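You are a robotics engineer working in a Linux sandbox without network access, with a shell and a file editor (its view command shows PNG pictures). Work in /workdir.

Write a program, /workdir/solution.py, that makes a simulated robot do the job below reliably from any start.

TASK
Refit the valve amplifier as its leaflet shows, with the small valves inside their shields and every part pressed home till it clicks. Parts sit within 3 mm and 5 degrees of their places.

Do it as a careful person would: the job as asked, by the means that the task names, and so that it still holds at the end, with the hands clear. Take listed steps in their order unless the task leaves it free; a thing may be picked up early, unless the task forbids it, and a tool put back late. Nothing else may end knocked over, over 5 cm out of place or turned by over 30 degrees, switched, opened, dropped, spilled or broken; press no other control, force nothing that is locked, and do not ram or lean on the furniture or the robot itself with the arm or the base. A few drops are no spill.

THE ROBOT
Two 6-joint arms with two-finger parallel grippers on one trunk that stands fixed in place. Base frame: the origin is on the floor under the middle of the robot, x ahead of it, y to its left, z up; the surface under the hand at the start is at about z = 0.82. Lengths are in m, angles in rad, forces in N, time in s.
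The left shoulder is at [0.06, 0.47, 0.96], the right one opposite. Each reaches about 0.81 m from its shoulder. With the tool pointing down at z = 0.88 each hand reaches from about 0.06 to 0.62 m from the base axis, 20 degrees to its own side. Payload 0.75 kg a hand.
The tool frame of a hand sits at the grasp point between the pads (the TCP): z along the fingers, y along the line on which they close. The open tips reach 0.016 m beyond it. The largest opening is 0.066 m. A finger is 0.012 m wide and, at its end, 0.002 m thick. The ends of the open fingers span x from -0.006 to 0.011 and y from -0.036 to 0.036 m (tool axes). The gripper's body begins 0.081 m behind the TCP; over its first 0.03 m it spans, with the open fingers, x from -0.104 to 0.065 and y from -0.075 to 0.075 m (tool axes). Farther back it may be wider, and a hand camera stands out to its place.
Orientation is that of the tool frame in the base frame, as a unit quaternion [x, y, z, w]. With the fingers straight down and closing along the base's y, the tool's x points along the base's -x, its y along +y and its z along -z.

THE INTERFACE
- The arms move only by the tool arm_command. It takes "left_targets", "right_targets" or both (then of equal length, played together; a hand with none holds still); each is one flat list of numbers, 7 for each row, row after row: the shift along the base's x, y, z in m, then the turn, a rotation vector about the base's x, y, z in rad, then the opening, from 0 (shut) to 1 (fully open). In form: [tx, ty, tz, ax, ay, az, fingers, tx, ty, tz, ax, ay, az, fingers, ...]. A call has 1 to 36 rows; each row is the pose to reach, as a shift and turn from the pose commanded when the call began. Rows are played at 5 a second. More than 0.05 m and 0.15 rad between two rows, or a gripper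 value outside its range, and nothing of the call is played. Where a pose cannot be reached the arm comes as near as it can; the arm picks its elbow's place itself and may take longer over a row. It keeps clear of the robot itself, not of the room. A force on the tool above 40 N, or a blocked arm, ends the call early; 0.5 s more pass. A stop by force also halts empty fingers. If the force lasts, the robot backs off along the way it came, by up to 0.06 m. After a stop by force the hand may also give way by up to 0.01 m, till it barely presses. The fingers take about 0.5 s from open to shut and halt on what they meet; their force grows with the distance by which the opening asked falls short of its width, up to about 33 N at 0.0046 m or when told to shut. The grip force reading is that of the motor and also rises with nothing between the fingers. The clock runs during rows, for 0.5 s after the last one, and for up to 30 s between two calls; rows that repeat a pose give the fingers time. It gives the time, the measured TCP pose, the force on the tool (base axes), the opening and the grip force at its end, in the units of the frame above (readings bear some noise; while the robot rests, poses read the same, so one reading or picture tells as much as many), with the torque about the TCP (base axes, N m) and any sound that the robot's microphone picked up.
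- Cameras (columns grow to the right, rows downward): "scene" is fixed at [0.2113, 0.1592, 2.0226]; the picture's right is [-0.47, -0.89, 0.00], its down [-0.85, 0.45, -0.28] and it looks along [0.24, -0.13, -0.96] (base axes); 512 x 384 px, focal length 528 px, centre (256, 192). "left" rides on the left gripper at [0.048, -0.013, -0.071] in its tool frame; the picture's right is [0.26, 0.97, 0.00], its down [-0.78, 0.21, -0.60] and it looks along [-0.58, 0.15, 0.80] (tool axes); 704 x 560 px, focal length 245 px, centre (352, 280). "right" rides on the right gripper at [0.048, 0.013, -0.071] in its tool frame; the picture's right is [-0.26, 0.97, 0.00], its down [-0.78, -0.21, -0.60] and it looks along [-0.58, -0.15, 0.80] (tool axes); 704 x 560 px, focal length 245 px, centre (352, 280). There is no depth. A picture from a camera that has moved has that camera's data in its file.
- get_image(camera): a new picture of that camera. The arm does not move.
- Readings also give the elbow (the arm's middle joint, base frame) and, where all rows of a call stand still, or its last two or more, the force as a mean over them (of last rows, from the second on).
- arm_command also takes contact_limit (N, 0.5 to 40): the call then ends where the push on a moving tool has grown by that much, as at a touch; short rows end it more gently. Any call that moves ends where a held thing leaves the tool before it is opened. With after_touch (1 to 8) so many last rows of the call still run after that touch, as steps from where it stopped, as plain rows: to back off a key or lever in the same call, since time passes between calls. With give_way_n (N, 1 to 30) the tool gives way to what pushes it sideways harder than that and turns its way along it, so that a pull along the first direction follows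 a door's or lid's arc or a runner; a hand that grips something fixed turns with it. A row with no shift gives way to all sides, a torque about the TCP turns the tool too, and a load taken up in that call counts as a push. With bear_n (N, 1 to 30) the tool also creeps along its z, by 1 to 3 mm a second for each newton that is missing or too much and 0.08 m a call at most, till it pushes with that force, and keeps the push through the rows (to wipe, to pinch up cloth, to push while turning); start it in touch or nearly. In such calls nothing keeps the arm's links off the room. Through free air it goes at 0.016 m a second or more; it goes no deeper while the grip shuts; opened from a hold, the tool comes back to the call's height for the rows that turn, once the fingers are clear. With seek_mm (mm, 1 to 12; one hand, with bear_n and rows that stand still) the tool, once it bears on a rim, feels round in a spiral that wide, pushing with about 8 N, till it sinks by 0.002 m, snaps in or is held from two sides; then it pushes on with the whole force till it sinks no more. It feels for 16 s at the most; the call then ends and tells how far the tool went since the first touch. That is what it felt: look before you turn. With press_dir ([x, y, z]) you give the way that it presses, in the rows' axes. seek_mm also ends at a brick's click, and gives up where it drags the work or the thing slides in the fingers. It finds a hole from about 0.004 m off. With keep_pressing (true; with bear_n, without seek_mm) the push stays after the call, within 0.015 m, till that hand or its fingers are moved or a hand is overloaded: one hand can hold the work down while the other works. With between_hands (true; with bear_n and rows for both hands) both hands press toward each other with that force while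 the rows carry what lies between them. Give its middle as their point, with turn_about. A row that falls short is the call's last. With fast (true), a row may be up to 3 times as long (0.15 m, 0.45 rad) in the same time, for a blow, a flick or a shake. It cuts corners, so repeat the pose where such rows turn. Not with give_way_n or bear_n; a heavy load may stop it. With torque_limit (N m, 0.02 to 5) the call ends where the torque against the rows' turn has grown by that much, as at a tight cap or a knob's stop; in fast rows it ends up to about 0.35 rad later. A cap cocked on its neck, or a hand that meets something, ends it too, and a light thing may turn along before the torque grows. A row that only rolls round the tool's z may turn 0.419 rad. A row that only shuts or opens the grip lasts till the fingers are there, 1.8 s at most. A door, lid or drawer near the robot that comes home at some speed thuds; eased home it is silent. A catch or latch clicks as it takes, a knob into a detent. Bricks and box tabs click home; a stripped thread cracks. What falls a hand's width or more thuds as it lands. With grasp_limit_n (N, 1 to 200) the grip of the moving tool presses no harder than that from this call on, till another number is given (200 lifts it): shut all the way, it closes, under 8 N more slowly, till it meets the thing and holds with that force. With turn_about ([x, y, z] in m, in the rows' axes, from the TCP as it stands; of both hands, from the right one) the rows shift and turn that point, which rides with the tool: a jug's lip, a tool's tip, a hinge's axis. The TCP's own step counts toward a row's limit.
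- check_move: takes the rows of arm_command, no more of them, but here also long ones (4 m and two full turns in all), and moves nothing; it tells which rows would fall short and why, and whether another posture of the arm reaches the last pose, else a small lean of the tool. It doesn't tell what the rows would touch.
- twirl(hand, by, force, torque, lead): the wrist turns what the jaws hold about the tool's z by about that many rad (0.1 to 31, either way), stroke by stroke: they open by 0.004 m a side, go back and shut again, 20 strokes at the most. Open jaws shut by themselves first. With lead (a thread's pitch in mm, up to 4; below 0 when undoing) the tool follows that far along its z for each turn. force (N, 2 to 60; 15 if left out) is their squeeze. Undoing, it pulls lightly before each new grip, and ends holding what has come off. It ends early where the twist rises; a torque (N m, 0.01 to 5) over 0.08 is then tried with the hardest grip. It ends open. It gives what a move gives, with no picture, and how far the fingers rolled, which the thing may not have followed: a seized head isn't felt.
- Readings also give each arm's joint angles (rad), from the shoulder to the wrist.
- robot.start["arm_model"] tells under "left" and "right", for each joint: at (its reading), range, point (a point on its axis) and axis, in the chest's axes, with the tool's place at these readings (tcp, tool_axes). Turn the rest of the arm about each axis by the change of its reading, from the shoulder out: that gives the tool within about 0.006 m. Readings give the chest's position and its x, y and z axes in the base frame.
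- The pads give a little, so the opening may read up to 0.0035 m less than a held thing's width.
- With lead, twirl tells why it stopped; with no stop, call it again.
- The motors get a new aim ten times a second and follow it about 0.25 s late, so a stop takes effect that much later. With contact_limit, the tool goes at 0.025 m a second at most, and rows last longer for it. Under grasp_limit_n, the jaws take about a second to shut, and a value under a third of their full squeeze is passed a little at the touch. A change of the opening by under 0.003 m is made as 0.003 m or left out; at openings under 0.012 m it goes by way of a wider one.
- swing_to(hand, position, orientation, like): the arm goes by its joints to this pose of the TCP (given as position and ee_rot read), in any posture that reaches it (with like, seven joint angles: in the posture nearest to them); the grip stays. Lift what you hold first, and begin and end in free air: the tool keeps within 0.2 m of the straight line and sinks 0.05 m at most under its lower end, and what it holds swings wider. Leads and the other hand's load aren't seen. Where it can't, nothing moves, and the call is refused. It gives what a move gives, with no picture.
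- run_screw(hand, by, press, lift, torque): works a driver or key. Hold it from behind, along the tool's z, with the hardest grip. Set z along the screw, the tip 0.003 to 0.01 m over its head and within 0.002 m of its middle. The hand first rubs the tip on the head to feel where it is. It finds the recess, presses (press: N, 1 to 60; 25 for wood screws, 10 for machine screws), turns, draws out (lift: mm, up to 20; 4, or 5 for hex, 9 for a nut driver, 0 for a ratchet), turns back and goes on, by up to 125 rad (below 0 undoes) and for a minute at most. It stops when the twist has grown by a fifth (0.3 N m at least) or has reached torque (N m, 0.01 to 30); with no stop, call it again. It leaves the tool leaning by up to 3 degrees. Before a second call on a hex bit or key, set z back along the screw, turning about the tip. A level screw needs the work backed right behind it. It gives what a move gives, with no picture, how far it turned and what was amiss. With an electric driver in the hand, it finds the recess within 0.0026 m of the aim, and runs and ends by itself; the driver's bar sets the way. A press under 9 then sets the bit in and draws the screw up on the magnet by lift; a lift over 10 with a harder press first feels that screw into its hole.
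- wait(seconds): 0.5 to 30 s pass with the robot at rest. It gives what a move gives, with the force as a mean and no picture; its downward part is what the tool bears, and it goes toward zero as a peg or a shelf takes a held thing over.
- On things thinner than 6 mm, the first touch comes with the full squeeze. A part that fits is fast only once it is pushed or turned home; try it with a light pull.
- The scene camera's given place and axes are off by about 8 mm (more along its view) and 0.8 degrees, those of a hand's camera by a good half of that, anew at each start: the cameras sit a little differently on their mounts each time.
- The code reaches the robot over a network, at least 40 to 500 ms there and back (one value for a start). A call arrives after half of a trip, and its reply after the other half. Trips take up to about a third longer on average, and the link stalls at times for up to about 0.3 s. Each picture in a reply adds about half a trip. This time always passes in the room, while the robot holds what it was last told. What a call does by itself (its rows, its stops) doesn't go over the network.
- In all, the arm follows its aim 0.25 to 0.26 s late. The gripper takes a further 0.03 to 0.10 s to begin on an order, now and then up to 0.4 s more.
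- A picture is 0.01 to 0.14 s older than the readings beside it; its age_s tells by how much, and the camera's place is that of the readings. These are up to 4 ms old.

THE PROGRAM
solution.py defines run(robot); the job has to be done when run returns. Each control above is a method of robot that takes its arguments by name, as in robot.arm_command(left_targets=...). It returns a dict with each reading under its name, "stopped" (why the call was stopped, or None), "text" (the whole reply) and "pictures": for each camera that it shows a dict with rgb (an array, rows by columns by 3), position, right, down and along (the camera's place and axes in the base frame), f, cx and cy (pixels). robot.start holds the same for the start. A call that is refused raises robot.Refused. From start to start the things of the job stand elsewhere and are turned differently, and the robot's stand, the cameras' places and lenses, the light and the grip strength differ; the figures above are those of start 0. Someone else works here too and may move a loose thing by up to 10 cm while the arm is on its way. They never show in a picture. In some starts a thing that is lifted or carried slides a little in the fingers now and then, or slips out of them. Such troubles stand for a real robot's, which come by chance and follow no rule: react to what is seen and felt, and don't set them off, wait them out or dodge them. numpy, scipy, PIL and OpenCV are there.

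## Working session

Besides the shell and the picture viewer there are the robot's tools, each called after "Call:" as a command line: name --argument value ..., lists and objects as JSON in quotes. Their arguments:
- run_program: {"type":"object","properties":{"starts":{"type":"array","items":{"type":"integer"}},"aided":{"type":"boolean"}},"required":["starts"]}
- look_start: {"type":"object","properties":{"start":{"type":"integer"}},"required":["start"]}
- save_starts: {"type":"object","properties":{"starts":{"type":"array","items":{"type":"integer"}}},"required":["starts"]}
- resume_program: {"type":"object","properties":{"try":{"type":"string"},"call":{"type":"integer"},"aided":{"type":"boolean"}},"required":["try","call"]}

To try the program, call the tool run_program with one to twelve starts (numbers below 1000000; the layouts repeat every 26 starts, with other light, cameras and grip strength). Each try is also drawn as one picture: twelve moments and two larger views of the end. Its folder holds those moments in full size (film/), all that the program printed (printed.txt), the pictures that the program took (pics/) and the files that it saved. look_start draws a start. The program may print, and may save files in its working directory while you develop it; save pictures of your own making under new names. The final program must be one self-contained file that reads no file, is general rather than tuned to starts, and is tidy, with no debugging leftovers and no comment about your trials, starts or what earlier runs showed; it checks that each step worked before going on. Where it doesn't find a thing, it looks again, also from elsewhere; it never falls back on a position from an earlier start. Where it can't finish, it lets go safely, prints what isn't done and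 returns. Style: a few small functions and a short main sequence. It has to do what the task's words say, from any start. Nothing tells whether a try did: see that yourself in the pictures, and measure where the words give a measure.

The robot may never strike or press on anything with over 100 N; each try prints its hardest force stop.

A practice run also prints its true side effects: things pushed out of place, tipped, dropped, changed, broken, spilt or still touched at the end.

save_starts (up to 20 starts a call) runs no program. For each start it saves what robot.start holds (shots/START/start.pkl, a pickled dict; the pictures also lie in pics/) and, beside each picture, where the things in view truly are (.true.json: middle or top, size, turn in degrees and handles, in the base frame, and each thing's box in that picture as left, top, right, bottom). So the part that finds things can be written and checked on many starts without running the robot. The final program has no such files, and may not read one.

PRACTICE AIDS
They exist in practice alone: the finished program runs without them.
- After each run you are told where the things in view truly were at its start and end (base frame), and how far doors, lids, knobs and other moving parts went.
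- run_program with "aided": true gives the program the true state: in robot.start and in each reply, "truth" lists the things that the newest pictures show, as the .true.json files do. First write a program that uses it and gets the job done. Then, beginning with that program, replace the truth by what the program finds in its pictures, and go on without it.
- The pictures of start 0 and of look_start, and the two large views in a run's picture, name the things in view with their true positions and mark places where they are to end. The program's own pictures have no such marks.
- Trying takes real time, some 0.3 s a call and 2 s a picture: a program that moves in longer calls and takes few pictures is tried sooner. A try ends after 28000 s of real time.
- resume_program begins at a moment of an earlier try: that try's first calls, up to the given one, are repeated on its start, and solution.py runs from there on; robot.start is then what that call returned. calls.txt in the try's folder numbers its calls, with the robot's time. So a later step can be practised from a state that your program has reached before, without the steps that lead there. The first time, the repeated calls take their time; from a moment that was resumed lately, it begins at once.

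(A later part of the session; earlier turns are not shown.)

```bash
cd /workdir && cat src/a_geom.py src/b_arm.py src/c_calib.py
```

```text
import copy
import functools
import itertools

import cv2
import numpy as np
from scipy.ndimage import map_coordinates, maximum_filter, minimum_filter
from scipy.optimize import least_squares
from scipy.spatial.transform import Rotation

MM = 1e-3
UP = np.array([0.0, 0.0, 1.0])
TABLE, BOARD, DECK, RING_TOP = 0.82, 0.838, 0.86, 0.8715
CHANCE = np.random.default_rng(0)  # varies views and grips, so that a second attempt differs from the first


class Trouble(Exception):
    """A step did not go as planned."""


# ---------------------------------------------------------------- geometry

def rot(vector):
    return Rotation.from_rotvec(vector).as_matrix()


def rotvec(matrix):
    return Rotation.from_matrix(matrix).as_rotvec()


def plane_turn(angle, i, j):
    m = np.zeros(np.shape(angle) + (3, 3))
    m[..., i, i] = m[..., j, j] = np.cos(angle)
    m[..., j, i], m[..., i, j], m[..., 3 - i - j, 3 - i - j] = np.sin(angle), -np.sin(angle), 1
    return m


def rot_y(angle):
    return plane_turn(angle, 2, 0)


def rot_z(angle):
    return plane_turn(angle, 0, 1)


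def norm(v):
    return np.linalg.norm(v, axis=-1)


def dot(a, b):
    return np.einsum("...i,...i", a, b)


def unit(v):
    return v / np.maximum(norm(v), 1e-12)[..., None]


def heading(v):
    return np.arctan2(v[..., 1], v[..., 0])


def level(head):
    return rot_z(head)[..., 0]


def frame_along(axis):
    """Axes with z along this one and y level."""
    return rot_z(heading(axis)) @ rot_y(np.arccos(np.clip(axis[..., 2], -1, 1)))


def combinations(*values):
    """Every combination of the values, as one flat array for each."""
    return [v.ravel() for v in np.meshgrid(*values, indexing="ij")]


def tool_axes(head, lean):
    """The tool with its jaws level, leaning from straight down toward a heading."""
    return rot_z(head) @ rot_y(np.pi - lean)


class Camera:
    """A pinhole camera with its picture."""

    def __init__(self, place, axes, focal, rgb):
        self.place, self.axes, self.focal, self.rgb = np.asarray(place, float), axes, focal, rgb
        self.middle = (np.array(rgb.shape[1::-1]) - 1) / 2

    @classmethod
    def of(cls, picture):
        axes = np.array([picture["right"], picture["down"], picture["along"]]).T
        return cls(picture["position"], rot(rotvec(axes)), picture["f"], picture["rgb"])

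    def pixel(self, points):
        v = (points - self.place) @ self.axes
        return v[..., :2] / np.maximum(v[..., 2:], 1e-3) * self.focal + self.middle

    def ray(self, pixels):
        v = (np.asarray(pixels, float) - self.middle) / self.focal
        return np.concatenate([v, np.ones(v.shape[:-1] + (1,))], -1) @ self.axes.T

    def on_plane(self, pixels, z):
        d = self.ray(pixels)
        return self.place + d * ((z - self.place[2]) / d[..., 2:])

    def moved(self, turn, shift):
        return Camera(self.place + shift, rot(turn) @ self.axes, self.focal, self.rgb)

    def sample(self, image, points):
        """The image's values where a two-dimensional array of points is seen."""
        uv = self.pixel(points).astype(np.float32)
        return cv2.remap(image, uv[..., 0], uv[..., 1], cv2.INTER_LINEAR)


def level_grid(corner, shape, z, step=MM):
    i, j = np.indices(shape)
    return np.stack([corner[0] + i * step, corner[1] + j * step, np.full(shape, z)], -1)


# ---------------------------------------------------------------- the arms

JOINT_RANGE = np.array([[-3.0, 3.0], [-1.0, 1.2], [0.45, 2.5], [-2.9, 2.9], [0.2, 2.1], [-2.95, 2.95]])
LINKS = np.array([[0, 0, 0], [0.0595, 0, 0.3], [0, 0, 0.2], [0, 0, 0.1], [0, 0, 0.105], [0, 0, 0.095]])
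LINK_MASS = np.array([0, 0.8, 0.32, 0.4, 0.25, 0.75])
FRICTION = np.array([0.004, 0.003, 0.0065, 0.0015, 0.001, 0.004])  # rad by which a joint trails its motor
LOAD_FRICTION = np.array([0, 0.42, 0, 0, 0, 0])  # and more of it, as a share of the joint's sag
SAG = np.array([0, 0.0026, 0.002, 0.015, 0.006, 0])  # rad for each N m of the arm's weight
SOFTNESS = np.array([0.005, 0.0047, 0.0033, 0.015, 0.01, 0.02])  # rad for each N m of a push
MAX_OPENING = 0.066


class Arm:
    """One arm. Joint angles are true ones: the readings plus the calibrated offsets."""

    def __init__(self, robot, name):
        self.robot, self.name, self.reply = robot, name, robot.start
        self.side = 1 if name == "right" else -1
        self.shoulder = np.array([0.06, -0.47 * self.side, 0.96])
        self.offsets, self.mount = np.zeros(6), np.zeros(6)
        self.opening, self.held, self.heard, self.partner = MAX_OPENING, None, "", None
        self.slack, self.stop, self.popped = np.zeros(6), None, False
        self.aim = self.joints + self.sag(self.joints)
        self.rest = self.inverse(self.shoulder + [0.24, -0.04 * self.side, 0.14], tool_axes(0, 0.1))

    def chain(self, q):
        """The tool's place and axes, and a point on and the direction of each joint's axis."""
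        zero = np.zeros(q.shape[:-1])
        place, axes, points, directions = self.shoulder + zero[..., None], rot_z(zero), [], []
        for i in range(6):
            pitch = i in (1, 2, 4)
            points.append(place)
            directions.append(axes[..., 1] if pitch else axes[..., 2] * self.side)
            axes = axes @ (rot_y(q[..., i]) if pitch else rot_z(q[..., i] * self.side))
            place = place + axes @ LINKS[i]
        return place, axes, np.stack(points, -2), np.stack(directions, -2)

    def forward(self, q):
        return self.chain(q)[:2]

    def inverse(self, place, axes):
        """The joint angles of tool poses, with the elbow up and the wrist bent; NaN where out of reach."""
        wrist = place - 0.2 * axes[..., 2] - self.shoulder
        upper, crank = np.hypot(0.0595, 0.3), np.arctan2(0.0595, 0.3)
        bend = np.arccos(np.clip((dot(wrist, wrist) - upper ** 2 - 0.09) / (0.6 * upper), -1, 1))
        raised = (np.arctan2(norm(wrist[..., :2]), wrist[..., 2])
                  - np.arctan2(0.3 * np.sin(bend), upper + 0.3 * np.cos(bend)))
        m = rot_y(-raised - bend) @ rot_z(-heading(wrist)) @ axes
        q = np.stack([heading(wrist) * self.side, raised - crank, bend + crank, heading(m[..., 2]) * self.side,
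                      np.arccos(np.clip(m[..., 2, 2], -1, 1)),
                      np.arctan2(m[..., 2, 1], -m[..., 2, 0]) * self.side], -1)
        free = np.all((q > JOINT_RANGE[:, 0]) & (q < JOINT_RANGE[:, 1]), -1)
        free &= (q[..., 4] < 1.85 + 0.25 * np.cos(q[..., 5])) & (place[..., 0] > 0.22) & (wrist[..., 0] > 0.08)
        return np.where(free[..., None], q, np.nan)

    def sag(self, q):
        """How far the motors have to aim beyond q to carry the arm's weight."""
        _, _, points, directions = self.chain(q)
        middles = (points + points[..., [1, 2, 3, 4, 5, 5], :]) / 2
        levers = np.stack([LINK_MASS[j:] @ (middles[..., j:, :] - points[..., j:j + 1, :]) for j in range(6)], -2)
        return SAG * dot(np.cross(levers, 9.81 * UP), directions)

    def friction(self, q):
        return FRICTION + LOAD_FRICTION * abs(self.sag(q))

    def strain(self, q, point, force):
        """How far the motors have to aim beyond q to push with a force at a point, without tilting the tool."""
        _, _, points, directions = self.chain(q)
        return SOFTNESS * (np.cross(directions, point - points) @ force)

    @property
    def joints(self):
        return np.delete(self.reply[self.name + "_joint angles"], 2) + self.offsets

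    @property
    def width(self):
        return self.reply[self.name + "_grip_width"]

    @property
    def pose(self):
        q = self.joints
        place, axes = self.forward(q)
        return place + self.reply[self.name + "_position"] - self.forward(q - self.offsets)[0], axes

    def true_camera(self, camera, readings, offsets, mount):
        """Where a camera truly is, given where the motors' readings put it."""
        (read_place, place), (read_axes, axes) = self.forward(np.array([readings, readings + offsets]))
        local = read_axes.T @ (camera.place - read_place) + mount[3:]
        return Camera(place + axes @ local, axes @ rot(mount[:3]) @ read_axes.T @ camera.axes,
                      camera.focal, camera.rgb)

    @property
    def eye(self):
        """The hand's camera in the tool's frame."""
        start = self.robot.start
        camera = Camera.of(start["pictures"][self.name])
        axes = Rotation.from_quat(start[self.name + "_ee_rot"]).as_matrix()
        return Camera(axes.T @ (camera.place - start[self.name + "_position"]) + self.mount[3:],
                      rot(self.mount[:3]) @ axes.T @ camera.axes, camera.focal, camera.rgb)

    def play(self, aims, **options):
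        """Sends the motors through these aims, a row each. Tells whether all were played."""
        for first in range(0, len(aims), 36):
            part, before, last_aim = np.array(aims[first:first + 36]), self.joints, self.aim
            place0, axes0 = self.forward(self.aim - self.offsets)
            places, axes = self.forward(part - self.offsets)
            rows = np.c_[places - place0, rotvec(axes @ axes0.T), np.full(len(part), self.opening / MAX_OPENING)]
            self.reply = self.robot.arm_command(**{self.name + "_targets": rows.ravel().tolist()}, **options)
            heard = "".join(line for line in self.reply["text"].splitlines() if line.startswith("heard"))
            self.heard, self.popped = self.heard + heard, self.popped or "pop" in heard
            self.aim, moved = part[-1], self.joints - before
            self.slack = np.where(abs(moved) > 0.0025, np.sign(moved),
                                  np.clip(self.slack + (self.aim - last_aim) / self.friction(before), -1, 1))
            astray = "out of reach" in self.reply["text"] or abs(self.aim - self.joints).max() > 0.3
            if self.reply["stopped"] or astray:
                self.stop, self.partner.reply = self.reply["stopped"] or "short of its aim", self.reply
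                self.sync()
                self.partner.sync()
                return False
        return True

    def lengths(self, way):
        """The length of each piece of a way, by whichever is most: shift, turn or the joints' change."""
        places, axes = self.forward(way)
        turns = norm(rotvec(axes[1:] @ axes[:-1].transpose(0, 2, 1)))
        return np.max([norm(np.diff(places, axis=0)), turns / 3, abs(np.diff(way, axis=0)).max(1) / 4], 0) + 1e-9

    def between(self, start, end):
        """Close steps along the joints' straight way."""
        return np.linspace(start, end, int(self.lengths(np.linspace(start, end, 6)).sum() / 0.008) + 2)

    def paced(self, aims, step):
        """Rows along a way, each about a step long."""
        clock = np.r_[0, np.cumsum(self.lengths(aims) / step)]
        times = np.linspace(0, clock[-1], int(clock[-1]) + 2)[1:]
        return [np.array([np.interp(t, clock, angles) for angles in aims.T]) for t in times]

    def move(self, way, step=0.035):
        """Goes along a way of joint angles, making up for sag and friction."""
        way, slack = np.vstack([self.joints, way]), [self.slack]
        for change in np.diff(way, axis=0):
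            slack.append(np.clip(slack[-1] + change / 0.0015, -1, 1))
        aims = np.vstack([self.aim, (way + self.sag(way) + self.friction(way) * slack)[1:]])
        rows = self.paced(aims, np.minimum(step, 0.04))
        if not self.play(rows + rows[-1:]):
            raise Trouble("the " + self.name + " arm was " + self.stop)
        self.slack = slack[-1]

    def settle(self, q, tolerance, point=np.zeros(3), weights=np.ones(3)):
        """Nudges the joints till a point of the tool is where it would be at q. The big joints have much
        friction, so they are spared where the wrist can do it."""
        place, axes = self.forward(q)
        for _ in range(6):
            (now_place, now_axes), joints = self.pose, self.joints
            _, _, points, directions = self.chain(joints)
            now, lag = now_place + now_axes @ point, self.aim - joints - self.sag(joints)
            miss = np.r_[weights * (place + axes @ point - now), 0.035 * rotvec(axes @ now_axes.T)]
            if norm(miss) < tolerance:
                break
            effects, options = np.c_[weights * np.cross(directions, now - points), 0.035 * directions], []
            for used in itertools.product(*[(0, 1)] * 3, *[(1,)] * 3):
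                change = used * np.linalg.lstsq(effects.T * used, miss, rcond=0.01)[0]
                take_up = np.sign(change) * np.maximum(0.9 * self.friction(joints) - np.sign(change) * lag, 0)
                cost = norm(miss - change @ effects) + 0.025 * abs(take_up[:3]).sum() + 0.1 * MM * sum(used)
                options.append((cost, 0.85 * change.clip(-0.03, 0.03) + take_up))
            self.play([self.aim + min(options, key=lambda option: option[0])[1]] * 2)

    def sync(self):
        """Tells the motors their aim outright, as it is unknown at first and after a stop."""
        q = self.joints + self.sag(self.joints) - self.offsets
        place, axes = self.forward(q)
        try:
            self.reply = self.robot.swing_to(hand=self.name, position=place.tolist(), like=np.insert(q, 2, 0).tolist(),
                                             orientation=Rotation.from_matrix(axes).as_quat().tolist())
            self.aim = q + self.offsets
        except self.robot.Refused:
            self.aim = self.joints
        self.slack = np.zeros(6)

    def grip(self, opening, **options):
        self.opening = float(np.clip(opening, 0, MAX_OPENING))
        self.play([self.aim] * 2, **options)

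    def picture(self):
        return Camera.of(self.robot.get_image(camera=self.name)["pictures"][self.name])

    def look(self):
        return self.true_camera(self.picture(), self.joints - self.offsets, self.offsets, self.mount)


# ---------------------------------------------------------------- the chassis, which also calibrates the arms

# The ceramic sockets in the chassis's frame: x, y, outer and inner radius.
RINGS = MM * np.array([[45.3, 25.3, 15.5, 10.3], [45.3, -41.0, 15.5, 10.3], [-9.2, -21.0, 15.5, 10.3],
                       [-9.2, -90.8, 15.5, 10.3], [-9.2, 108.0, 10.6, 7.0], [-9.2, 48.5, 10.6, 7.0],
                       [-58.8, 108.0, 10.6, 7.0]])


def on_chassis(chassis, points):
    """Points of the chassis's frame in the base frame; chassis is its x, y and turn."""
    return np.asarray(points) @ rot_z(chassis[2]).T + [chassis[0], chassis[1], 0]


def ring_tops(chassis):
    return on_chassis(chassis, np.c_[RINGS[:, :2], np.full(len(RINGS), RING_TOP)])


def ring_candidates(camera, middle, span):
    """Bright rings in a square of the sockets' plane: place (as x + iy), whether large, and likeness."""
    corner, size = np.asarray(middle[:2]) - span / 2, int(span / MM)
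    red = camera.sample(camera.rgb[..., 0].astype(np.float32), level_grid(corner, (size, size), RING_TOP))
    red += 8 * (np.indices(red.shape).sum(0) % 2).astype(np.float32)
    found = []
    for large, (outer, inner) in enumerate(RINGS[[-1, 0], 2:] / MM):
        n = int(outer + 3)
        r = np.hypot(*np.mgrid[-n:n + 1, -n:n + 1])
        pattern = np.where(r < inner, 0, np.where(r < outer, 1, 0.4)).astype(np.float32)
        match = cv2.matchTemplate(red, cv2.GaussianBlur(pattern, (0, 0), 1.2), cv2.TM_CCOEFF_NORMED)
        for i, j in np.argwhere((match == maximum_filter(match, 11)) & (match > 0.45)):
            found.append((complex(*(corner + (np.array([i, j]) + n) * MM)), large, match[i, j]))
    return sorted(found, key=lambda f: -f[2])[:30]


def match_rings(camera, middle, span=0.44):
    """Which sockets are seen, and roughly at which pixels; None if their pattern is not there."""
    found = ring_candidates(camera, middle, span)
    if len(found) < 5:
        return None
    places, large, likeness = map(np.array, zip(*found))
    model, same = RINGS[:, 0] + 1j * RINGS[:, 1], large == (RINGS[:, 2:3] > 0.012)
    best, match = 0, None
    for a, b in itertools.combinations(range(len(RINGS)), 2):
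        for i, j in itertools.product(np.flatnonzero(same[a]), np.flatnonzero(same[b])):
            scale = (places[i] - places[j]) / (model[a] - model[b])
            if abs(scale - 1) > 0.35:
                continue
            gaps = abs((places[i] + scale * (model - model[a]))[:, None] - places) + ~same
            nearest, gaps = gaps.argmin(1), gaps.min(1)
            score = likeness[nearest] @ np.clip(1 - (gaps / 0.012) ** 2, 0, 1)
            if score > best:
                best, match = score, (gaps < 0.012, places[nearest])
    if match is None or match[0].sum() < 5:
        return None
    seen, places = match
    return seen, camera.pixel(np.c_[places.real, places.imag, np.full(len(places), RING_TOP)])


def find_edges(image, pixels, normals, reach):
    """Along each normal: how far off the steepest fall of the image lies, and how steep it is."""
    steps = np.arange(-reach - 1, reach + 1.01, 0.25)
    at = pixels[:, None] + normals[:, None] * steps[:, None]
    values = map_coordinates(image, [at[..., 1], at[..., 0]], order=1, cval=np.nan)
    fall = np.nan_to_num(values[:, :-8] - values[:, 8:])
    peak, height = fall.argmax(1), fall.max(1)
    weight = np.clip(fall - 0.7 * height[:, None], 0, None) * (abs(np.arange(fall.shape[1]) - peak[:, None]) < 8)
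    inside = (peak > 0) & (peak < fall.shape[1] - 1)
    return weight @ steps[4:-4] / (weight.sum(1) + 1e-9), height * inside


def ring_pixel(camera, red, top, radii):
    """The exact pixel of a socket's middle from its two rims, or None."""
    angles = np.linspace(0, 2 * np.pi, 24, endpoint=False)
    out = np.c_[np.cos(angles), np.sin(angles), 0 * angles]
    rim, away = top + np.vstack([out * radii[0], out * radii[1]]), np.vstack([out, -out])
    pixels = camera.pixel(rim)
    normals = unit(camera.pixel(rim + 1e-4 * np.cross(away, UP)) - pixels)[:, ::-1] * [1, -1]
    normals *= np.sign(np.sum((camera.pixel(rim + 1e-4 * away) - pixels) * normals, 1))[:, None]
    design = np.c_[normals, np.repeat(np.eye(2), len(out), 0)]
    fit = np.zeros(4)
    for reach in (3, 2):
        offset, height = find_edges(red, pixels + fit[:2], normals, reach)
        offset += normals @ fit[:2]
        weight = 1.0 * (height > 12)
        for _ in range(4):
            fit = np.linalg.solve(design.T * weight @ design + 1e-3 * np.eye(4), design.T * weight @ offset)
            weight = (height > 12) / (1 + ((design @ fit - offset) / 0.5) ** 2)
    return camera.pixel(top) + fit[:2] if weight.mean() > 0.62 else None


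def sight_rings(camera, chassis, which):
    """Pairs of a socket's number and its pixel, for a camera whose pose is about right."""
    red = cv2.GaussianBlur(camera.rgb[..., 0].astype(np.float32), (0, 0), 0.7)
    pixels = [(k, ring_pixel(camera, red, ring_tops(chassis)[k], RINGS[k, 2:])) for k in which]
    return [(k, pixel) for k, pixel in pixels if pixel is not None]


def search_rings(camera, chassis):
    """The same for a camera whose pose is some degrees and centimetres off."""
    match = match_rings(camera, chassis)
    if match is None:
        return []
    seen, pixels = match

    def misfit(d):
        gaps = camera.moved(d[:3], d[3:]).pixel(ring_tops(chassis)[seen]) - pixels[seen]
        return np.r_[gaps.ravel(), 15 * d[:3], 50 * d[3:]]

    d = least_squares(misfit, np.zeros(6), loss="soft_l1").x
    return sight_rings(camera.moved(d[:3], d[3:]), chassis, np.flatnonzero(seen))


def fit_calibration(arms, chassis, sightings):
    """Sets the arms' joint offsets and camera mounts from the sightings, and gives the chassis's pose."""
    spread = np.tile([0.03] * 6 + [0.005] * 3 + [0.005] * 3, len(arms))

    def misfit(x):
        tops, gaps = ring_tops(x[:3]), [x[3:] / spread * 0.5, x[2:3] * 10]
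        for arm, camera, readings, rings in sightings:
            own = x[3:].reshape(-1, 12)[arms.index(arm)]
            which, pixels = map(np.array, zip(*rings))
            gap = arm.true_camera(camera, readings, own[:6], own[6:]).pixel(tops[which]) - pixels
            gaps.append((gap - 0.7 * gap.mean(0)).ravel() * 2)
        return np.concatenate(gaps)

    x = np.concatenate([chassis] + [np.r_[arm.offsets, arm.mount] for arm in arms])
    x = least_squares(misfit, least_squares(misfit, x, x_scale=0.01).x, loss="soft_l1", x_scale=0.01).x
    for arm, own in zip(arms, x[3:].reshape(-1, 12)):
        arm.aim = arm.aim + own[:6] - arm.offsets
        arm.offsets, arm.mount = own[:6], own[6:]
    return x[:3], misfit(x)


def gaze(arm, place, target, rise=0.2, roll=0.0):
    """Joint angles that hold the tool at a place with the target in the clear part of its picture."""
    d = np.asarray(target) - place
    lean = np.arctan2(norm(d[..., :2]), -d[..., 2]) - rise
    return arm.inverse(np.asarray(place, float), tool_axes(heading(d), lean) @ rot_z(roll))


def calibration_view(arm, chassis, reach, aside, height, rise, roll):
    """The joint angles for one of the views, drawn in where it is out of reach; None if that does not help."""
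    middle = on_chassis(chassis, [0, 0, RING_TOP])
    way = level(heading(middle - arm.shoulder) + aside * arm.side)
    for less in (0, 0.02, 0.04, 0.07, 0.1):
        q = gaze(arm, arm.shoulder * [1, 1, 0] + (reach - less) * way + height * UP, middle, rise, roll * arm.side)
        if np.isfinite(q[0]):
            return q


# Reach, angle aside and height of the tool, and its rise and roll: postures that tell the offsets apart.
CALIBRATION_VIEWS = [(0.53, -0.23, 1.05, 0.5, -0.42), (0.56, -0.23, 1.09, -0.08, -0.44),
                     (0.57, 0.0, 1.04, -0.06, -0.45), (0.55, -0.26, 1.08, 0.06, 0.58),
                     (0.59, -0.04, 1.02, -0.09, 0.49), (0.49, 0.08, 1.08, -0.08, 0.55),
                     (0.55, 0.29, 1.08, 0.15, 0.48), (0.53, 0.2, 1.04, 0.3, -0.2)]


def calibrate(arms, chassis):
    """Calibrates both arms on the empty sockets. Gives the chassis's pose, and whether all pictures agree with it."""
    shots = []
    for arm in arms:
        for q in (calibration_view(arm, chassis, *view) for view in CALIBRATION_VIEWS):
            if q is not None:
                arm.move(arm.between(arm.joints, q))
                shots.append((arm, arm.picture(), arm.joints - arm.offsets))
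        arm.move(arm.between(arm.joints, arm.rest))
    rings = [search_rings(camera, chassis) for _, camera, _ in shots]
    for least in (2, 4, 5):
        sightings = [(*shot, seen) for shot, seen in zip(shots, rings) if len(seen) >= 4]
        if min(sum(sighting[0] is arm for sighting in sightings) for arm in arms) < least:
            return chassis, False
        chassis, misfit = fit_calibration(arms, chassis, sightings)
        rings = [sight_rings(arm.true_camera(camera, readings, arm.offsets, arm.mount), chassis, range(len(RINGS)))
                 for arm, camera, readings in shots]
    return chassis, np.median(abs(misfit)) < 0.5


def cameras_on_bench(robot, arms):
    """The scene's picture, then pictures of the bench's middle from the hands."""
    yield Camera.of(robot.get_image(camera="scene")["pictures"]["scene"])
    for y, arm in itertools.product((0.1, 0.2, 0), arms):
        q = gaze(arm, [0.4, -y * arm.side, 1.12], [0.58, 0, DECK])
        if np.isfinite(q[0]):
            arm.move(arm.between(arm.joints, q))
            camera = arm.picture()
            arm.move(arm.between(arm.joints, arm.rest))
            yield camera


def find_chassis(robot, arms):
    """The chassis's pose, with the arms calibrated on the way."""
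    for arm in arms:
        arm.sync()
        arm.move(arm.between(arm.joints, arm.rest))
    for camera in cameras_on_bench(robot, arms):
        match = match_rings(camera, (0.55, 0.0), 0.7)
        if match is not None:
            seen, pixels = match
            rough = np.r_[np.median((camera.on_plane(pixels, RING_TOP)[:, :2] - RINGS[:, :2])[seen], 0), 0]
            chassis, sound = calibrate(arms, rough)
            if sound:
                return chassis
    raise Trouble("the chassis was not found")
```

```bash
cd /workdir && cat src/d_world.py src/e_view.py
```

```text
# ---------------------------------------------------------------- the things on the bench

class Kind:
    """A kind of part. Its outline is turned about its axis: height, radius and the material from there on (mm)."""

    def __init__(self, name, outline, holds=(), depth=0, seat=0, travel=0, rack=0, anode=None):
        self.name = name
        self.pieces = [(MM * np.array(a[:2]), MM * np.array(b[:2]), a[2]) for a, b in zip(outline, outline[1:])]
        self.length, self.radius = MM * np.max([point[:2] for point in outline], 0)
        self.flat_top, self.stands = outline[-1][0] == outline[-2][0], not rack
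        bulks = [((a[0] + b[0]) / 2, (b[0] - a[0]) * (a[1] + b[1]) ** 2) for a, b, _ in self.pieces]
        self.bulk = np.average([height for height, _ in bulks], weights=[size for _, size in bulks])
        if anode:
            self.pieces.append((MM * np.array(anode[0]), MM * np.array(anode[1]), "anode"))
        self.holds, self.depth = MM * np.array(holds), MM * depth  # heights to grip at, and how near the fingertips
        self.seat, self.travel = DECK + MM * seat, MM * travel  # where its foot ends, and from how far above it enters
        self.rack = MM * rack  # how deep it stands in its board

    @functools.cache
    def skin(self, spacing):
        """Points all over its surface."""
        rings = np.vstack([np.linspace(a, b, int(norm(b - a) / spacing) + 2) for a, b, material in self.pieces
                           if material != "anode"])
        return np.vstack([r * level(np.linspace(0, 2 * np.pi, int(6.3 * r / spacing) + 1)) + h * UP for h, r in rings])


RED = Kind("red-based valve",
           [(0, 0, "chrome"), (0, 9, "chrome"), (9, 9, "red"), (9, 16, "red"), (29, 16, "glass"), (29.1, 14.5, "glass"),
            (58, 19, "glass"), (82, 14, "getter"), (93, 11, "getter"), (99, 0)],
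           anode=[(35, 7), (78, 7)], holds=[58], depth=7, seat=4, travel=9, rack=9)
CAPACITOR = Kind("blue capacitor",
                 [(0, 0, "chrome"), (0, 9, "chrome"), (9, 9, "blue"), (9, 15.2, "blue"), (64, 15.2, "blue"),
                  (65, 12, "lid"), (65, 0)], holds=[40, 54], depth=8, seat=4, travel=9, rack=9)
BLACK = Kind("black-based valve",
             [(0, 0, "chrome"), (0, 9, "chrome"), (9, 9, "black"), (9, 15.8, "black"), (30, 15.8, "glass"),
              (30.1, 14.2, "glass"), (73, 14.2, "getter"), (82, 10, "getter"), (86, 0)],
             anode=[(36, 7.5), (68, 7.5)], holds=[48, 64], depth=8, seat=4, travel=9, rack=9)
SMALL = Kind("small valve",
             [(0, 0, "chrome"), (0, 6, "chrome"), (6, 6, "glass"), (6, 10.2, "glass"), (43.5, 10.2, "getter"),
              (50.5, 7, "getter"), (54, 0)], anode=[(14, 5), (37, 5)], holds=[17, 27, 38], depth=11, seat=6, travel=6, rack=7)
SHIELD = Kind("valve shield",
              [(0, 0, "hollow"), (0, 13.9, "steel"), (61, 13.9, "steel"), (64.5, 10.5, "steel"), (64.5, 4.7, "hollow"),
               (64.5, 0)], holds=[16, 33, 48], depth=8, seat=2, travel=58)
JEWEL = Kind("red pilot jewel",
             [(0, 0, "chrome"), (0, 3, "chrome"), (7, 3, "chrome"), (7, 9.5, "chrome"), (20.5, 9.2, "ruby"),
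              (25.5, 8.6, "ruby"), (30, 4.5, "ruby"), (31, 0)], holds=[15], depth=12, seat=6, travel=6, rack=7)
CREAM = Kind("cream knob",
             [(0, 0, "black"), (0, 3.3, "cream"), (0, 15.5, "cream"), (15.5, 14.7, "cream"), (18, 12.5, "cream"),
              (18, 9, "brass"), (18, 0)], holds=[9, 11], depth=12, seat=5, travel=11)
BROWN = Kind("brown knob",
             [(0, 0, "black"), (0, 3.3, "brown"), (0, 12, "brown"), (15.5, 11.2, "brown"), (18, 9.5, "brown"),
              (18, 7, "brass"), (18, 0)], holds=[9, 11], depth=12, seat=5, travel=11)
SOCKET = Kind("socket", [(0, 15.5, "cream"), (11.5, 15.5, "lid"), (11.5, 10.3, "black"), (11.5, 0)])
SMALL_SOCKET = Kind("small socket", [(0, 10.6, "cream"), (11.5, 10.6, "lid"), (11.5, 7, "black"), (11.5, 0)])
SPINDLE = Kind("spindle", [(0, 6, "brass"), (3.5, 6, "brass"), (3.5, 3, "chrome"), (16, 3, "chrome"), (16, 0)])

SPINDLES = MM * np.array([[-58.8, 48.5], [-58.8, -21.0], [-58.8, -90.8]])
# The leaflet's steps, in its order: what goes where on the chassis.
LEAFLET = [(RED, RINGS[0, :2]), (CAPACITOR, RINGS[1, :2]), (BLACK, RINGS[2, :2]), (BLACK, RINGS[3, :2]),
           (SMALL, RINGS[4, :2]), (SMALL, RINGS[5, :2]), (SHIELD, RINGS[4, :2]), (SHIELD, RINGS[5, :2]),
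           (JEWEL, RINGS[6, :2]), (CREAM, SPINDLES[0]), (BROWN, SPINDLES[1]), (BROWN, SPINDLES[2])]

# Blocks as x from and to, y from and to, and height over the bench (mm, in the chassis's frame).
CHASSIS_BLOCKS = [(-80, 80, -140, 140, 40), (38, 80, 66, 134, 88), (38, 80, -136, -86, 88)]
FURNITURE = [(-87, 230, 445, 685, 47), (66, 350, 183, 387, 31), (140, 350, 183, 387, 310),  # scale and scanner
             (100, 320, -485, -295, 70), (200, 320, -615, -235, 200)]  # sealer
LEAFLET_BLOCK, LEAFLET_SLOPE = (126, 340, -222, 172, 1), 1.6
BOARD_BLOCK = (-55, 55, -102.5, 102.5, 18)
BOARD_HOLES = {"left": MM * np.array(combinations([-29, 29], [-72, 0, 72], [0])).T, "right": MM * np.array([[27, -76, 0]])}


class Part:
    """A part at a pose: the middle of its foot, and the direction from there to its top."""

    def __init__(self, kind, foot, axis):
        self.kind, self.foot, self.axis = kind, np.asarray(foot, float), np.asarray(axis, float)

    def carried(self, place, axes):
        """From a tool's frame into the base frame."""
        return Part(self.kind, place + axes @ self.foot, axes @ self.axis)

    def within(self, place, axes):
        return self.carried(-place @ axes, axes.T)

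    def turned_over(self):
        """End for end, with its bulk in the same place."""
        return Part(self.kind, self.foot + 2 * self.kind.bulk * self.axis, -self.axis)

    @property
    def middle(self):
        return self.foot + self.axis * self.kind.length / 2

    @property
    def pose(self):
        return np.r_[self.middle, self.axis]

    def skin(self, spacing):
        return self.foot + self.kind.skin(spacing) @ frame_along(self.axis).T


class Relief:
    """The height of everything on the bench, for telling how clear of it points are."""

    CORNER, SHAPE, UNIT = np.array([0.0, -0.85]), (920, 1700), 0.1 * MM
    MARGINS = MM * np.array([0, 1, 2, 4, 7, 12, 20])

    def __init__(self, blocks, skins):
        top = np.zeros(self.SHAPE, np.int16)
        for pose, (x0, x1, y0, y1, height) in sorted(blocks, key=lambda block: block[1][4]):
            corners = on_chassis(pose, MM * np.array([[x0, y0, 0], [x1, y0, 0], [x1, y1, 0], [x0, y1, 0]]))
            cv2.fillConvexPoly(top, np.array(self.cell(corners)[::-1], np.int32).T.copy(), MM * height / self.UNIT)
        for points in skins:
            np.maximum.at(top, self.cell(points), np.int16((points[:, 2] - TABLE) / self.UNIT))
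        self.tops = [top]
        for growth in np.rint(np.diff(self.MARGINS) / MM).astype(int):
            disc = np.hypot(*np.mgrid[-growth:growth + 1, -growth:growth + 1]) < growth + 0.4
            self.tops.append(cv2.dilate(self.tops[-1], disc.astype(np.uint8)))

    def cell(self, points):
        return tuple(np.clip(np.rint((points[..., k] - self.CORNER[k]) / MM).astype(int), 0, self.SHAPE[k] - 1)
                     for k in range(2))

    def height(self, points, grown=0):
        return TABLE + self.UNIT * self.tops[grown][self.cell(points)]

    def clearance(self, points):
        """About the distance to the nearest thing, up to the largest margin; below zero inside a thing."""
        room = np.full(points.shape[:-1], self.MARGINS[-1])
        near = points[..., 2] - self.height(points, -1) < room
        cells, z = self.cell(points[near]), points[near][:, 2] - TABLE
        room[near] = np.max([np.minimum(margin, z - self.UNIT * top[cells])
                             for margin, top in zip(self.MARGINS, self.tops)], 0)
        return room

    def in_sight(self, eyes, points):
        """Whether the straight way between them is free."""
        shares = np.array([0.03, 0.06, 0.1, 0.15, 0.2, 0.26, 0.33, 0.42, 0.55])[:, None]
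        line = points[..., None, :] + shares * (eyes - points)[..., None, :]
        return np.all(line[..., 2] > self.height(line) - MM, -1)


class Bench:
    """What is known of the room: the poses of the furniture, the chassis and the boards, and the parts."""

    def __init__(self, chassis):
        self.room, self.chassis, self.boards, self.parts = chassis, chassis, {}, []
        self.done, self.silent = [], set()  # the steps whose parts are in place, and those that gave no click
        self.misses = []  # where a closer look showed no part

    def seat(self, step):
        """The part of a step of the leaflet, at its place."""
        kind, place = LEAFLET[step]
        return Part(kind, on_chassis(self.chassis, [*place, kind.seat]), UP)

    def uncovered(self):
        """The steps done whose parts have no other part over them."""
        return sorted({tuple(LEAFLET[step][1]): step for step in sorted(self.done)}.values())

    def all_parts(self):
        return self.parts + [self.seat(step) for step in self.done]

    def landmarks(self):
        """What shows at each place on the chassis: the part put there last, else the socket or spindle."""
        kinds = {tuple(ring[:2]): SOCKET if ring[2] > 0.012 else SMALL_SOCKET for ring in RINGS}
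        kinds.update({tuple(place): SPINDLE for place in SPINDLES})
        kinds.update({tuple(LEAFLET[step][1]): LEAFLET[step][0] for step in sorted(self.done)})
        return [(kind, np.r_[place, kind.seat + kind.length / 2]) for place, kind in kinds.items()]

    def fixtures(self):
        """The furniture and the chassis, each block with its pose."""
        return ([(self.room, block) for block in FURNITURE + [LEAFLET_BLOCK]]
                + [(self.chassis, block) for block in CHASSIS_BLOCKS])

    def leaflet_steps(self):
        """The leaning leaflet as blocks. It stands behind any part that touches it."""
        foot, end, right, left, _ = LEAFLET_BLOCK
        for part in self.parts:
            x, y, z = (part.skin(3 * MM) - [*self.room[:2], TABLE]).T / MM
            foot = np.max((x - z / LEAFLET_SLOPE)[(y > right) & (y < left)], initial=foot)
        return [(x, end, right, left, LEAFLET_SLOPE * (x + 1 - foot)) for x in np.arange(foot, end - 50, 2)]

    def relief(self, without=(), extra=(), skins=()):
        blocks = self.fixtures() + [(self.room, block) for block in [*self.leaflet_steps(), *extra]]
        blocks += [(pose, BOARD_BLOCK) for pose in self.boards.values()]
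        things = self.all_parts() + [Part(kind, on_chassis(self.chassis, [*middle[:2], DECK]), UP)
                                     for kind, middle in self.landmarks() if kind in (SOCKET, SMALL_SOCKET, SPINDLE)]
        return Relief(blocks, [thing.skin(0.7 * MM) for thing in things if thing not in without] + list(skins))


# ---------------------------------------------------------------- the hand's shape, and ways that keep it clear

# Cuts through a finger: z, x from and to, and thickness (mm, in the tool's frame).
FINGER_CUTS = np.array([(-75, -23, 26, 32), (-50, -28, 33, 32), (-24, -18, 22, 20), (0, -8, 13, 8), (16, -4, 9, 2.5)])
PAD_MIDDLE = np.array([2.5 * MM, 0, 0])
# The rail and its plate, the camera (as on the right hand), the motor's housing, the body and the wrist.
HAND_BOXES = [((-25, -76, -101), (25, 76, -75)), ((-33, -76, -102), (33, 76, -97)), ((38, 1, -125), (66, 24, -71)),
              ((-112, -23, -143), (-40, 23, -97)), ((-40, -28, -210), (30, 28, -100))]


def box_skin(low, high):
    grid = np.array(combinations(*[np.linspace(a, b, int((b - a) / 11) + 2) for a, b in zip(low, high)])).T
    return grid[np.any((grid == low) | (grid == high), 1)]


def finger_skin():
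    points = []
    for z in (16, 12, 6, 0, -8, -16, -24, -32, -41, -50, -62, -75):
        x0, x1, thickness = [np.interp(z, FINGER_CUTS[:, 0], column) for column in FINGER_CUTS.T[1:]]
        points.append(box_skin((x0, 0, z - 1), (x1, thickness, z))[1::2])
    return MM * np.vstack(points)


FINGER = finger_skin()
BODY = MM * np.vstack([box_skin(*box) for box in HAND_BOXES])
FOREARM = 0.04 * np.vstack([level(np.arange(4) * np.pi / 2), -UP])  # round each point of its middle line


def fingers(opening):
    return [(FINGER + [0, opening / 2, 0]) * [1, side, 1] for side in (1, -1)]


def hand_skin(arm, opening):
    return np.vstack(fingers(opening) + [BODY * [1, arm.side, 1]])


def placed(points, places, axes):
    """Points of the tool's frame at each of several poses."""
    return places[..., None, :] + points @ np.swapaxes(axes, -1, -2)


def with_forearm(arm, skin, way):
    """Points of the tool's frame, and others round the forearm, at each posture of a way."""
    places, axes, joints, _ = arm.chain(way)
    forearm = np.linspace(joints[:, 4], joints[:, 2], 16, axis=1)[:, 2:, None] + FOREARM
    return np.concatenate([placed(skin, places, axes), forearm.reshape(len(way), 14 * len(FOREARM), 3)], 1)


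def room_along(arm, relief, skin, way):
    """How clear each of these points is at each posture."""
    return np.concatenate([relief.clearance(with_forearm(arm, skin, part))
                           for part in np.array_split(way, len(way) // 200 + 1)])


def straight(arm, q, shift):
    """The way that shifts the tool from q without turning it."""
    place, axes = arm.forward(q)
    return arm.inverse(np.linspace(place, place + shift, int(norm(shift) / 0.006) + 2), axes)


def smooth(way):
    return bool(np.all(abs(np.diff(way, axis=0)) < 0.25))


def exits(arm, q):
    """Straight ways up and back from a pose."""
    place, axes = arm.forward(q)
    backs = [-np.sign(axes[2, 0] + 1e-9) * np.cross(UP, axes[:, 1]), unit((arm.shoulder - place) * [1, 1, 0])]
    shifts = [up * UP + back * way for way in backs for up, back in
              ((0.01, 0.05), (0.03, 0.03), (0.03, 0.1), (0.06, 0.06), (0.1, 0.04), (0.1, 0.1), (0.15, 0.15))]
    shifts += [up * UP for up in (0.03, 0.06, 0.1, 0.14)] + [-0.06 * axes[:, 2], -0.12 * axes[:, 2]]
    return [q[None]] + [way for way in (straight(arm, q, shift) for shift in shifts) if smooth(way)]


def find_way(arm, relief, skin, start, goal):
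    """A way between two poses that gains room toward its middle, with the room along it; None if there is none."""
    at_ends = room_along(arm, relief, skin, np.array([start, goal]))
    floors = np.minimum(at_ends, at_ends.min(1, keepdims=True).clip(2 * MM)) - MM

    def rated(way, before, after):
        """For a piece of the way with so much before and after it: its length, its room, and what that lacks."""
        run = np.r_[0, np.cumsum(arm.lengths(way))] if len(way) > 1 else np.zeros(1)
        room, from_ends = room_along(arm, relief, skin, way), np.array([before + run, after + run[-1] - run])
        wanted = np.min(floors[:, None] + 0.1 * from_ends[..., None], 0).clip(max=0.018)
        blocked = np.any(room < floors.min(0).clip(max=2 * MM))
        return way, run[-1], room.min(1), np.inf if blocked else max(np.max(wanted - room), 0)

    outs = [rated(way, 0, np.inf) for way in exits(arm, start)]
    intos = [rated(way[::-1], np.inf, 0) for way in exits(arm, goal)]
    options = [(out[1] + into[1] + 0.4 * norm((out[0][-1] - into[0][0])[:3]) + 0.3 * len(via)
                + 200 * max(out[3], into[3]), out, into, via)
               for out in outs for into in intos for via in ([], [arm.rest])]
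    best, best_cost = None, np.inf
    for count, (cost, out, into, via) in enumerate(sorted(options, key=lambda option: option[0])):
        if cost >= best_cost or best and count > 150:
            break
        stops = [out[0][-1], *via, into[0][0]]
        middle, _, room, lack = rated(np.vstack([arm.between(a, b) for a, b in zip(stops, stops[1:])]), out[1], into[1])
        if cost + 200 * lack < best_cost:
            best, best_cost = (np.vstack([out[0], middle, into[0]]), np.r_[out[2], room, into[2]]), cost + 200 * lack
    return best


def travel(arm, relief, goal, short=0.0):
    """Takes the hand to a pose, or to some way short of it, the slower the less room there is."""
    skin = np.vstack([hand_skin(arm, max(arm.width, arm.opening))] + ([arm.held.skin(5 * MM)] if arm.held else []))
    found = find_way(arm, relief, skin, arm.joints, goal) if np.isfinite(goal[0]) else None
    if found is None:
        raise Trouble("there is no free way for the " + arm.name + " hand")
    way, room = found
    count = max(np.sum(np.cumsum(arm.lengths(way)[::-1]) >= short) + 1, 2)
    steps = np.interp(minimum_filter(room, 7), [0.004, 0.02], [0.008, 0.024 if arm.held else 0.035])
    arm.move(way[:count], steps[:count])


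def arm_skin(arm):
    """Points round a hand and its forearm as they stand, with some room to spare."""
    place, axes, joints, _ = arm.chain(arm.joints)
    spare = np.vstack([0.015 * level(np.arange(4) * np.pi / 2)])
    forearm = np.linspace(joints[2], joints[4], 20)[:, None] + 3 * spare
    return np.vstack([forearm, placed(hand_skin(arm, arm.width), place, axes)[:, None] + spare]).reshape(-1, 3)


# ---------------------------------------------------------------- choosing and taking views

def hand_mask(eye, opening):
    """Zero where the fingers hide the room, and at the picture's edge."""
    mask = np.zeros(eye.rgb.shape[:2], np.uint8)
    mask[4:-4, 4:-4] = 1
    for points in fingers(opening):
        outline = cv2.convexHull(np.clip(eye.pixel(points), -9999, 9999).astype(np.int32))
        cv2.fillConvexPoly(mask, outline, 0)
        cv2.polylines(mask, [outline], True, 0, 14)
    return mask


def unobstructed(eyes, points, screen):
    """Whether the way from each eye to each point keeps clear of the points of a screen."""
    rays, others = unit(eyes - points), screen[:, None] - points
    along = np.einsum("epk,spk->esp", rays, others)
    return ~np.any((along > 0.004) & (dot(others, others) - along ** 2 < 0.006 ** 2), 1)


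def choose_views(arm, relief, sight, points, count, distances, taken=(), facing=UP, screen=np.zeros((0, 3))):
    """Reachable poses whose pictures, together with those taken, show the points from near by and from many sides.
    The hand keeps clear of one relief; the other, and the screen, tell what hides the points."""
    size, eye = 3000, arm.eye
    aims = points[CHANCE.integers(len(points), size=size)]
    turns = tool_axes(heading(aims - arm.shoulder) + CHANCE.uniform(-1.3, 1.3, size), CHANCE.uniform(-0.2, 0.85, size))
    turns = turns @ rot_z(CHANCE.uniform(-0.6, 0.6, size))
    gazes = unit(CHANCE.uniform([-0.35, -0.5, 1], [0.05, 0.5, 1], (size, 3))) * CHANCE.uniform(*distances, (size, 1))
    places = aims - dot(turns, (eye.place + gazes)[:, None])
    q = arm.inverse(places, turns)
    q = q[np.isfinite(q[:, 0])][:400]
    q = q[room_along(arm, relief, hand_skin(arm, MAX_OPENING), q).min(1) > 0.018]
    if not len(q):
        return []
    places, turns = arm.forward(q)
    eyes = placed(eye.place[None], places, turns)
    pixels = eye.pixel((points - places[:, None]) @ turns)
    columns, rows = np.moveaxis(np.clip(pixels, 0, 2 * eye.middle).astype(int), -1, 0)
    clear = cv2.erode(hand_mask(eye, arm.opening), np.ones((25, 25), np.uint8))
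    seen = (clear[rows, columns] > 0) & sight.in_sight(eyes, points) & unobstructed(eyes, points, screen)

    def knowledge(rays, seen):
        spread = np.eye(3) - unit(rays)[..., None] * unit(rays)[..., None, :]
        return spread * (seen * np.minimum(0.16 / norm(rays), 1) ** 2 * dot(unit(rays), facing).clip(0))[..., None, None]

    gains, chosen = knowledge(eyes - points, seen), []
    known = 0.03 * np.eye(3) + sum(knowledge(view.place - points, view.shows(points)) for view in taken)
    for _ in range(min(count, len(q))):
        chosen.append(np.argmax(np.log(np.linalg.det(known + gains)).sum(1)))
        known, gains[chosen[-1]] = known + gains[chosen[-1]], 0
    return list(q[chosen])


def tour(arm, relief, poses):
    """Pictures from these poses, taking the nearest next."""
    views = []
    while poses:
        goal = poses.pop(int(np.argmin([arm.lengths(np.array([arm.joints, q]))[0] for q in poses])))
        travel(arm, relief, goal)
        views.append(look(arm))
    return views
```

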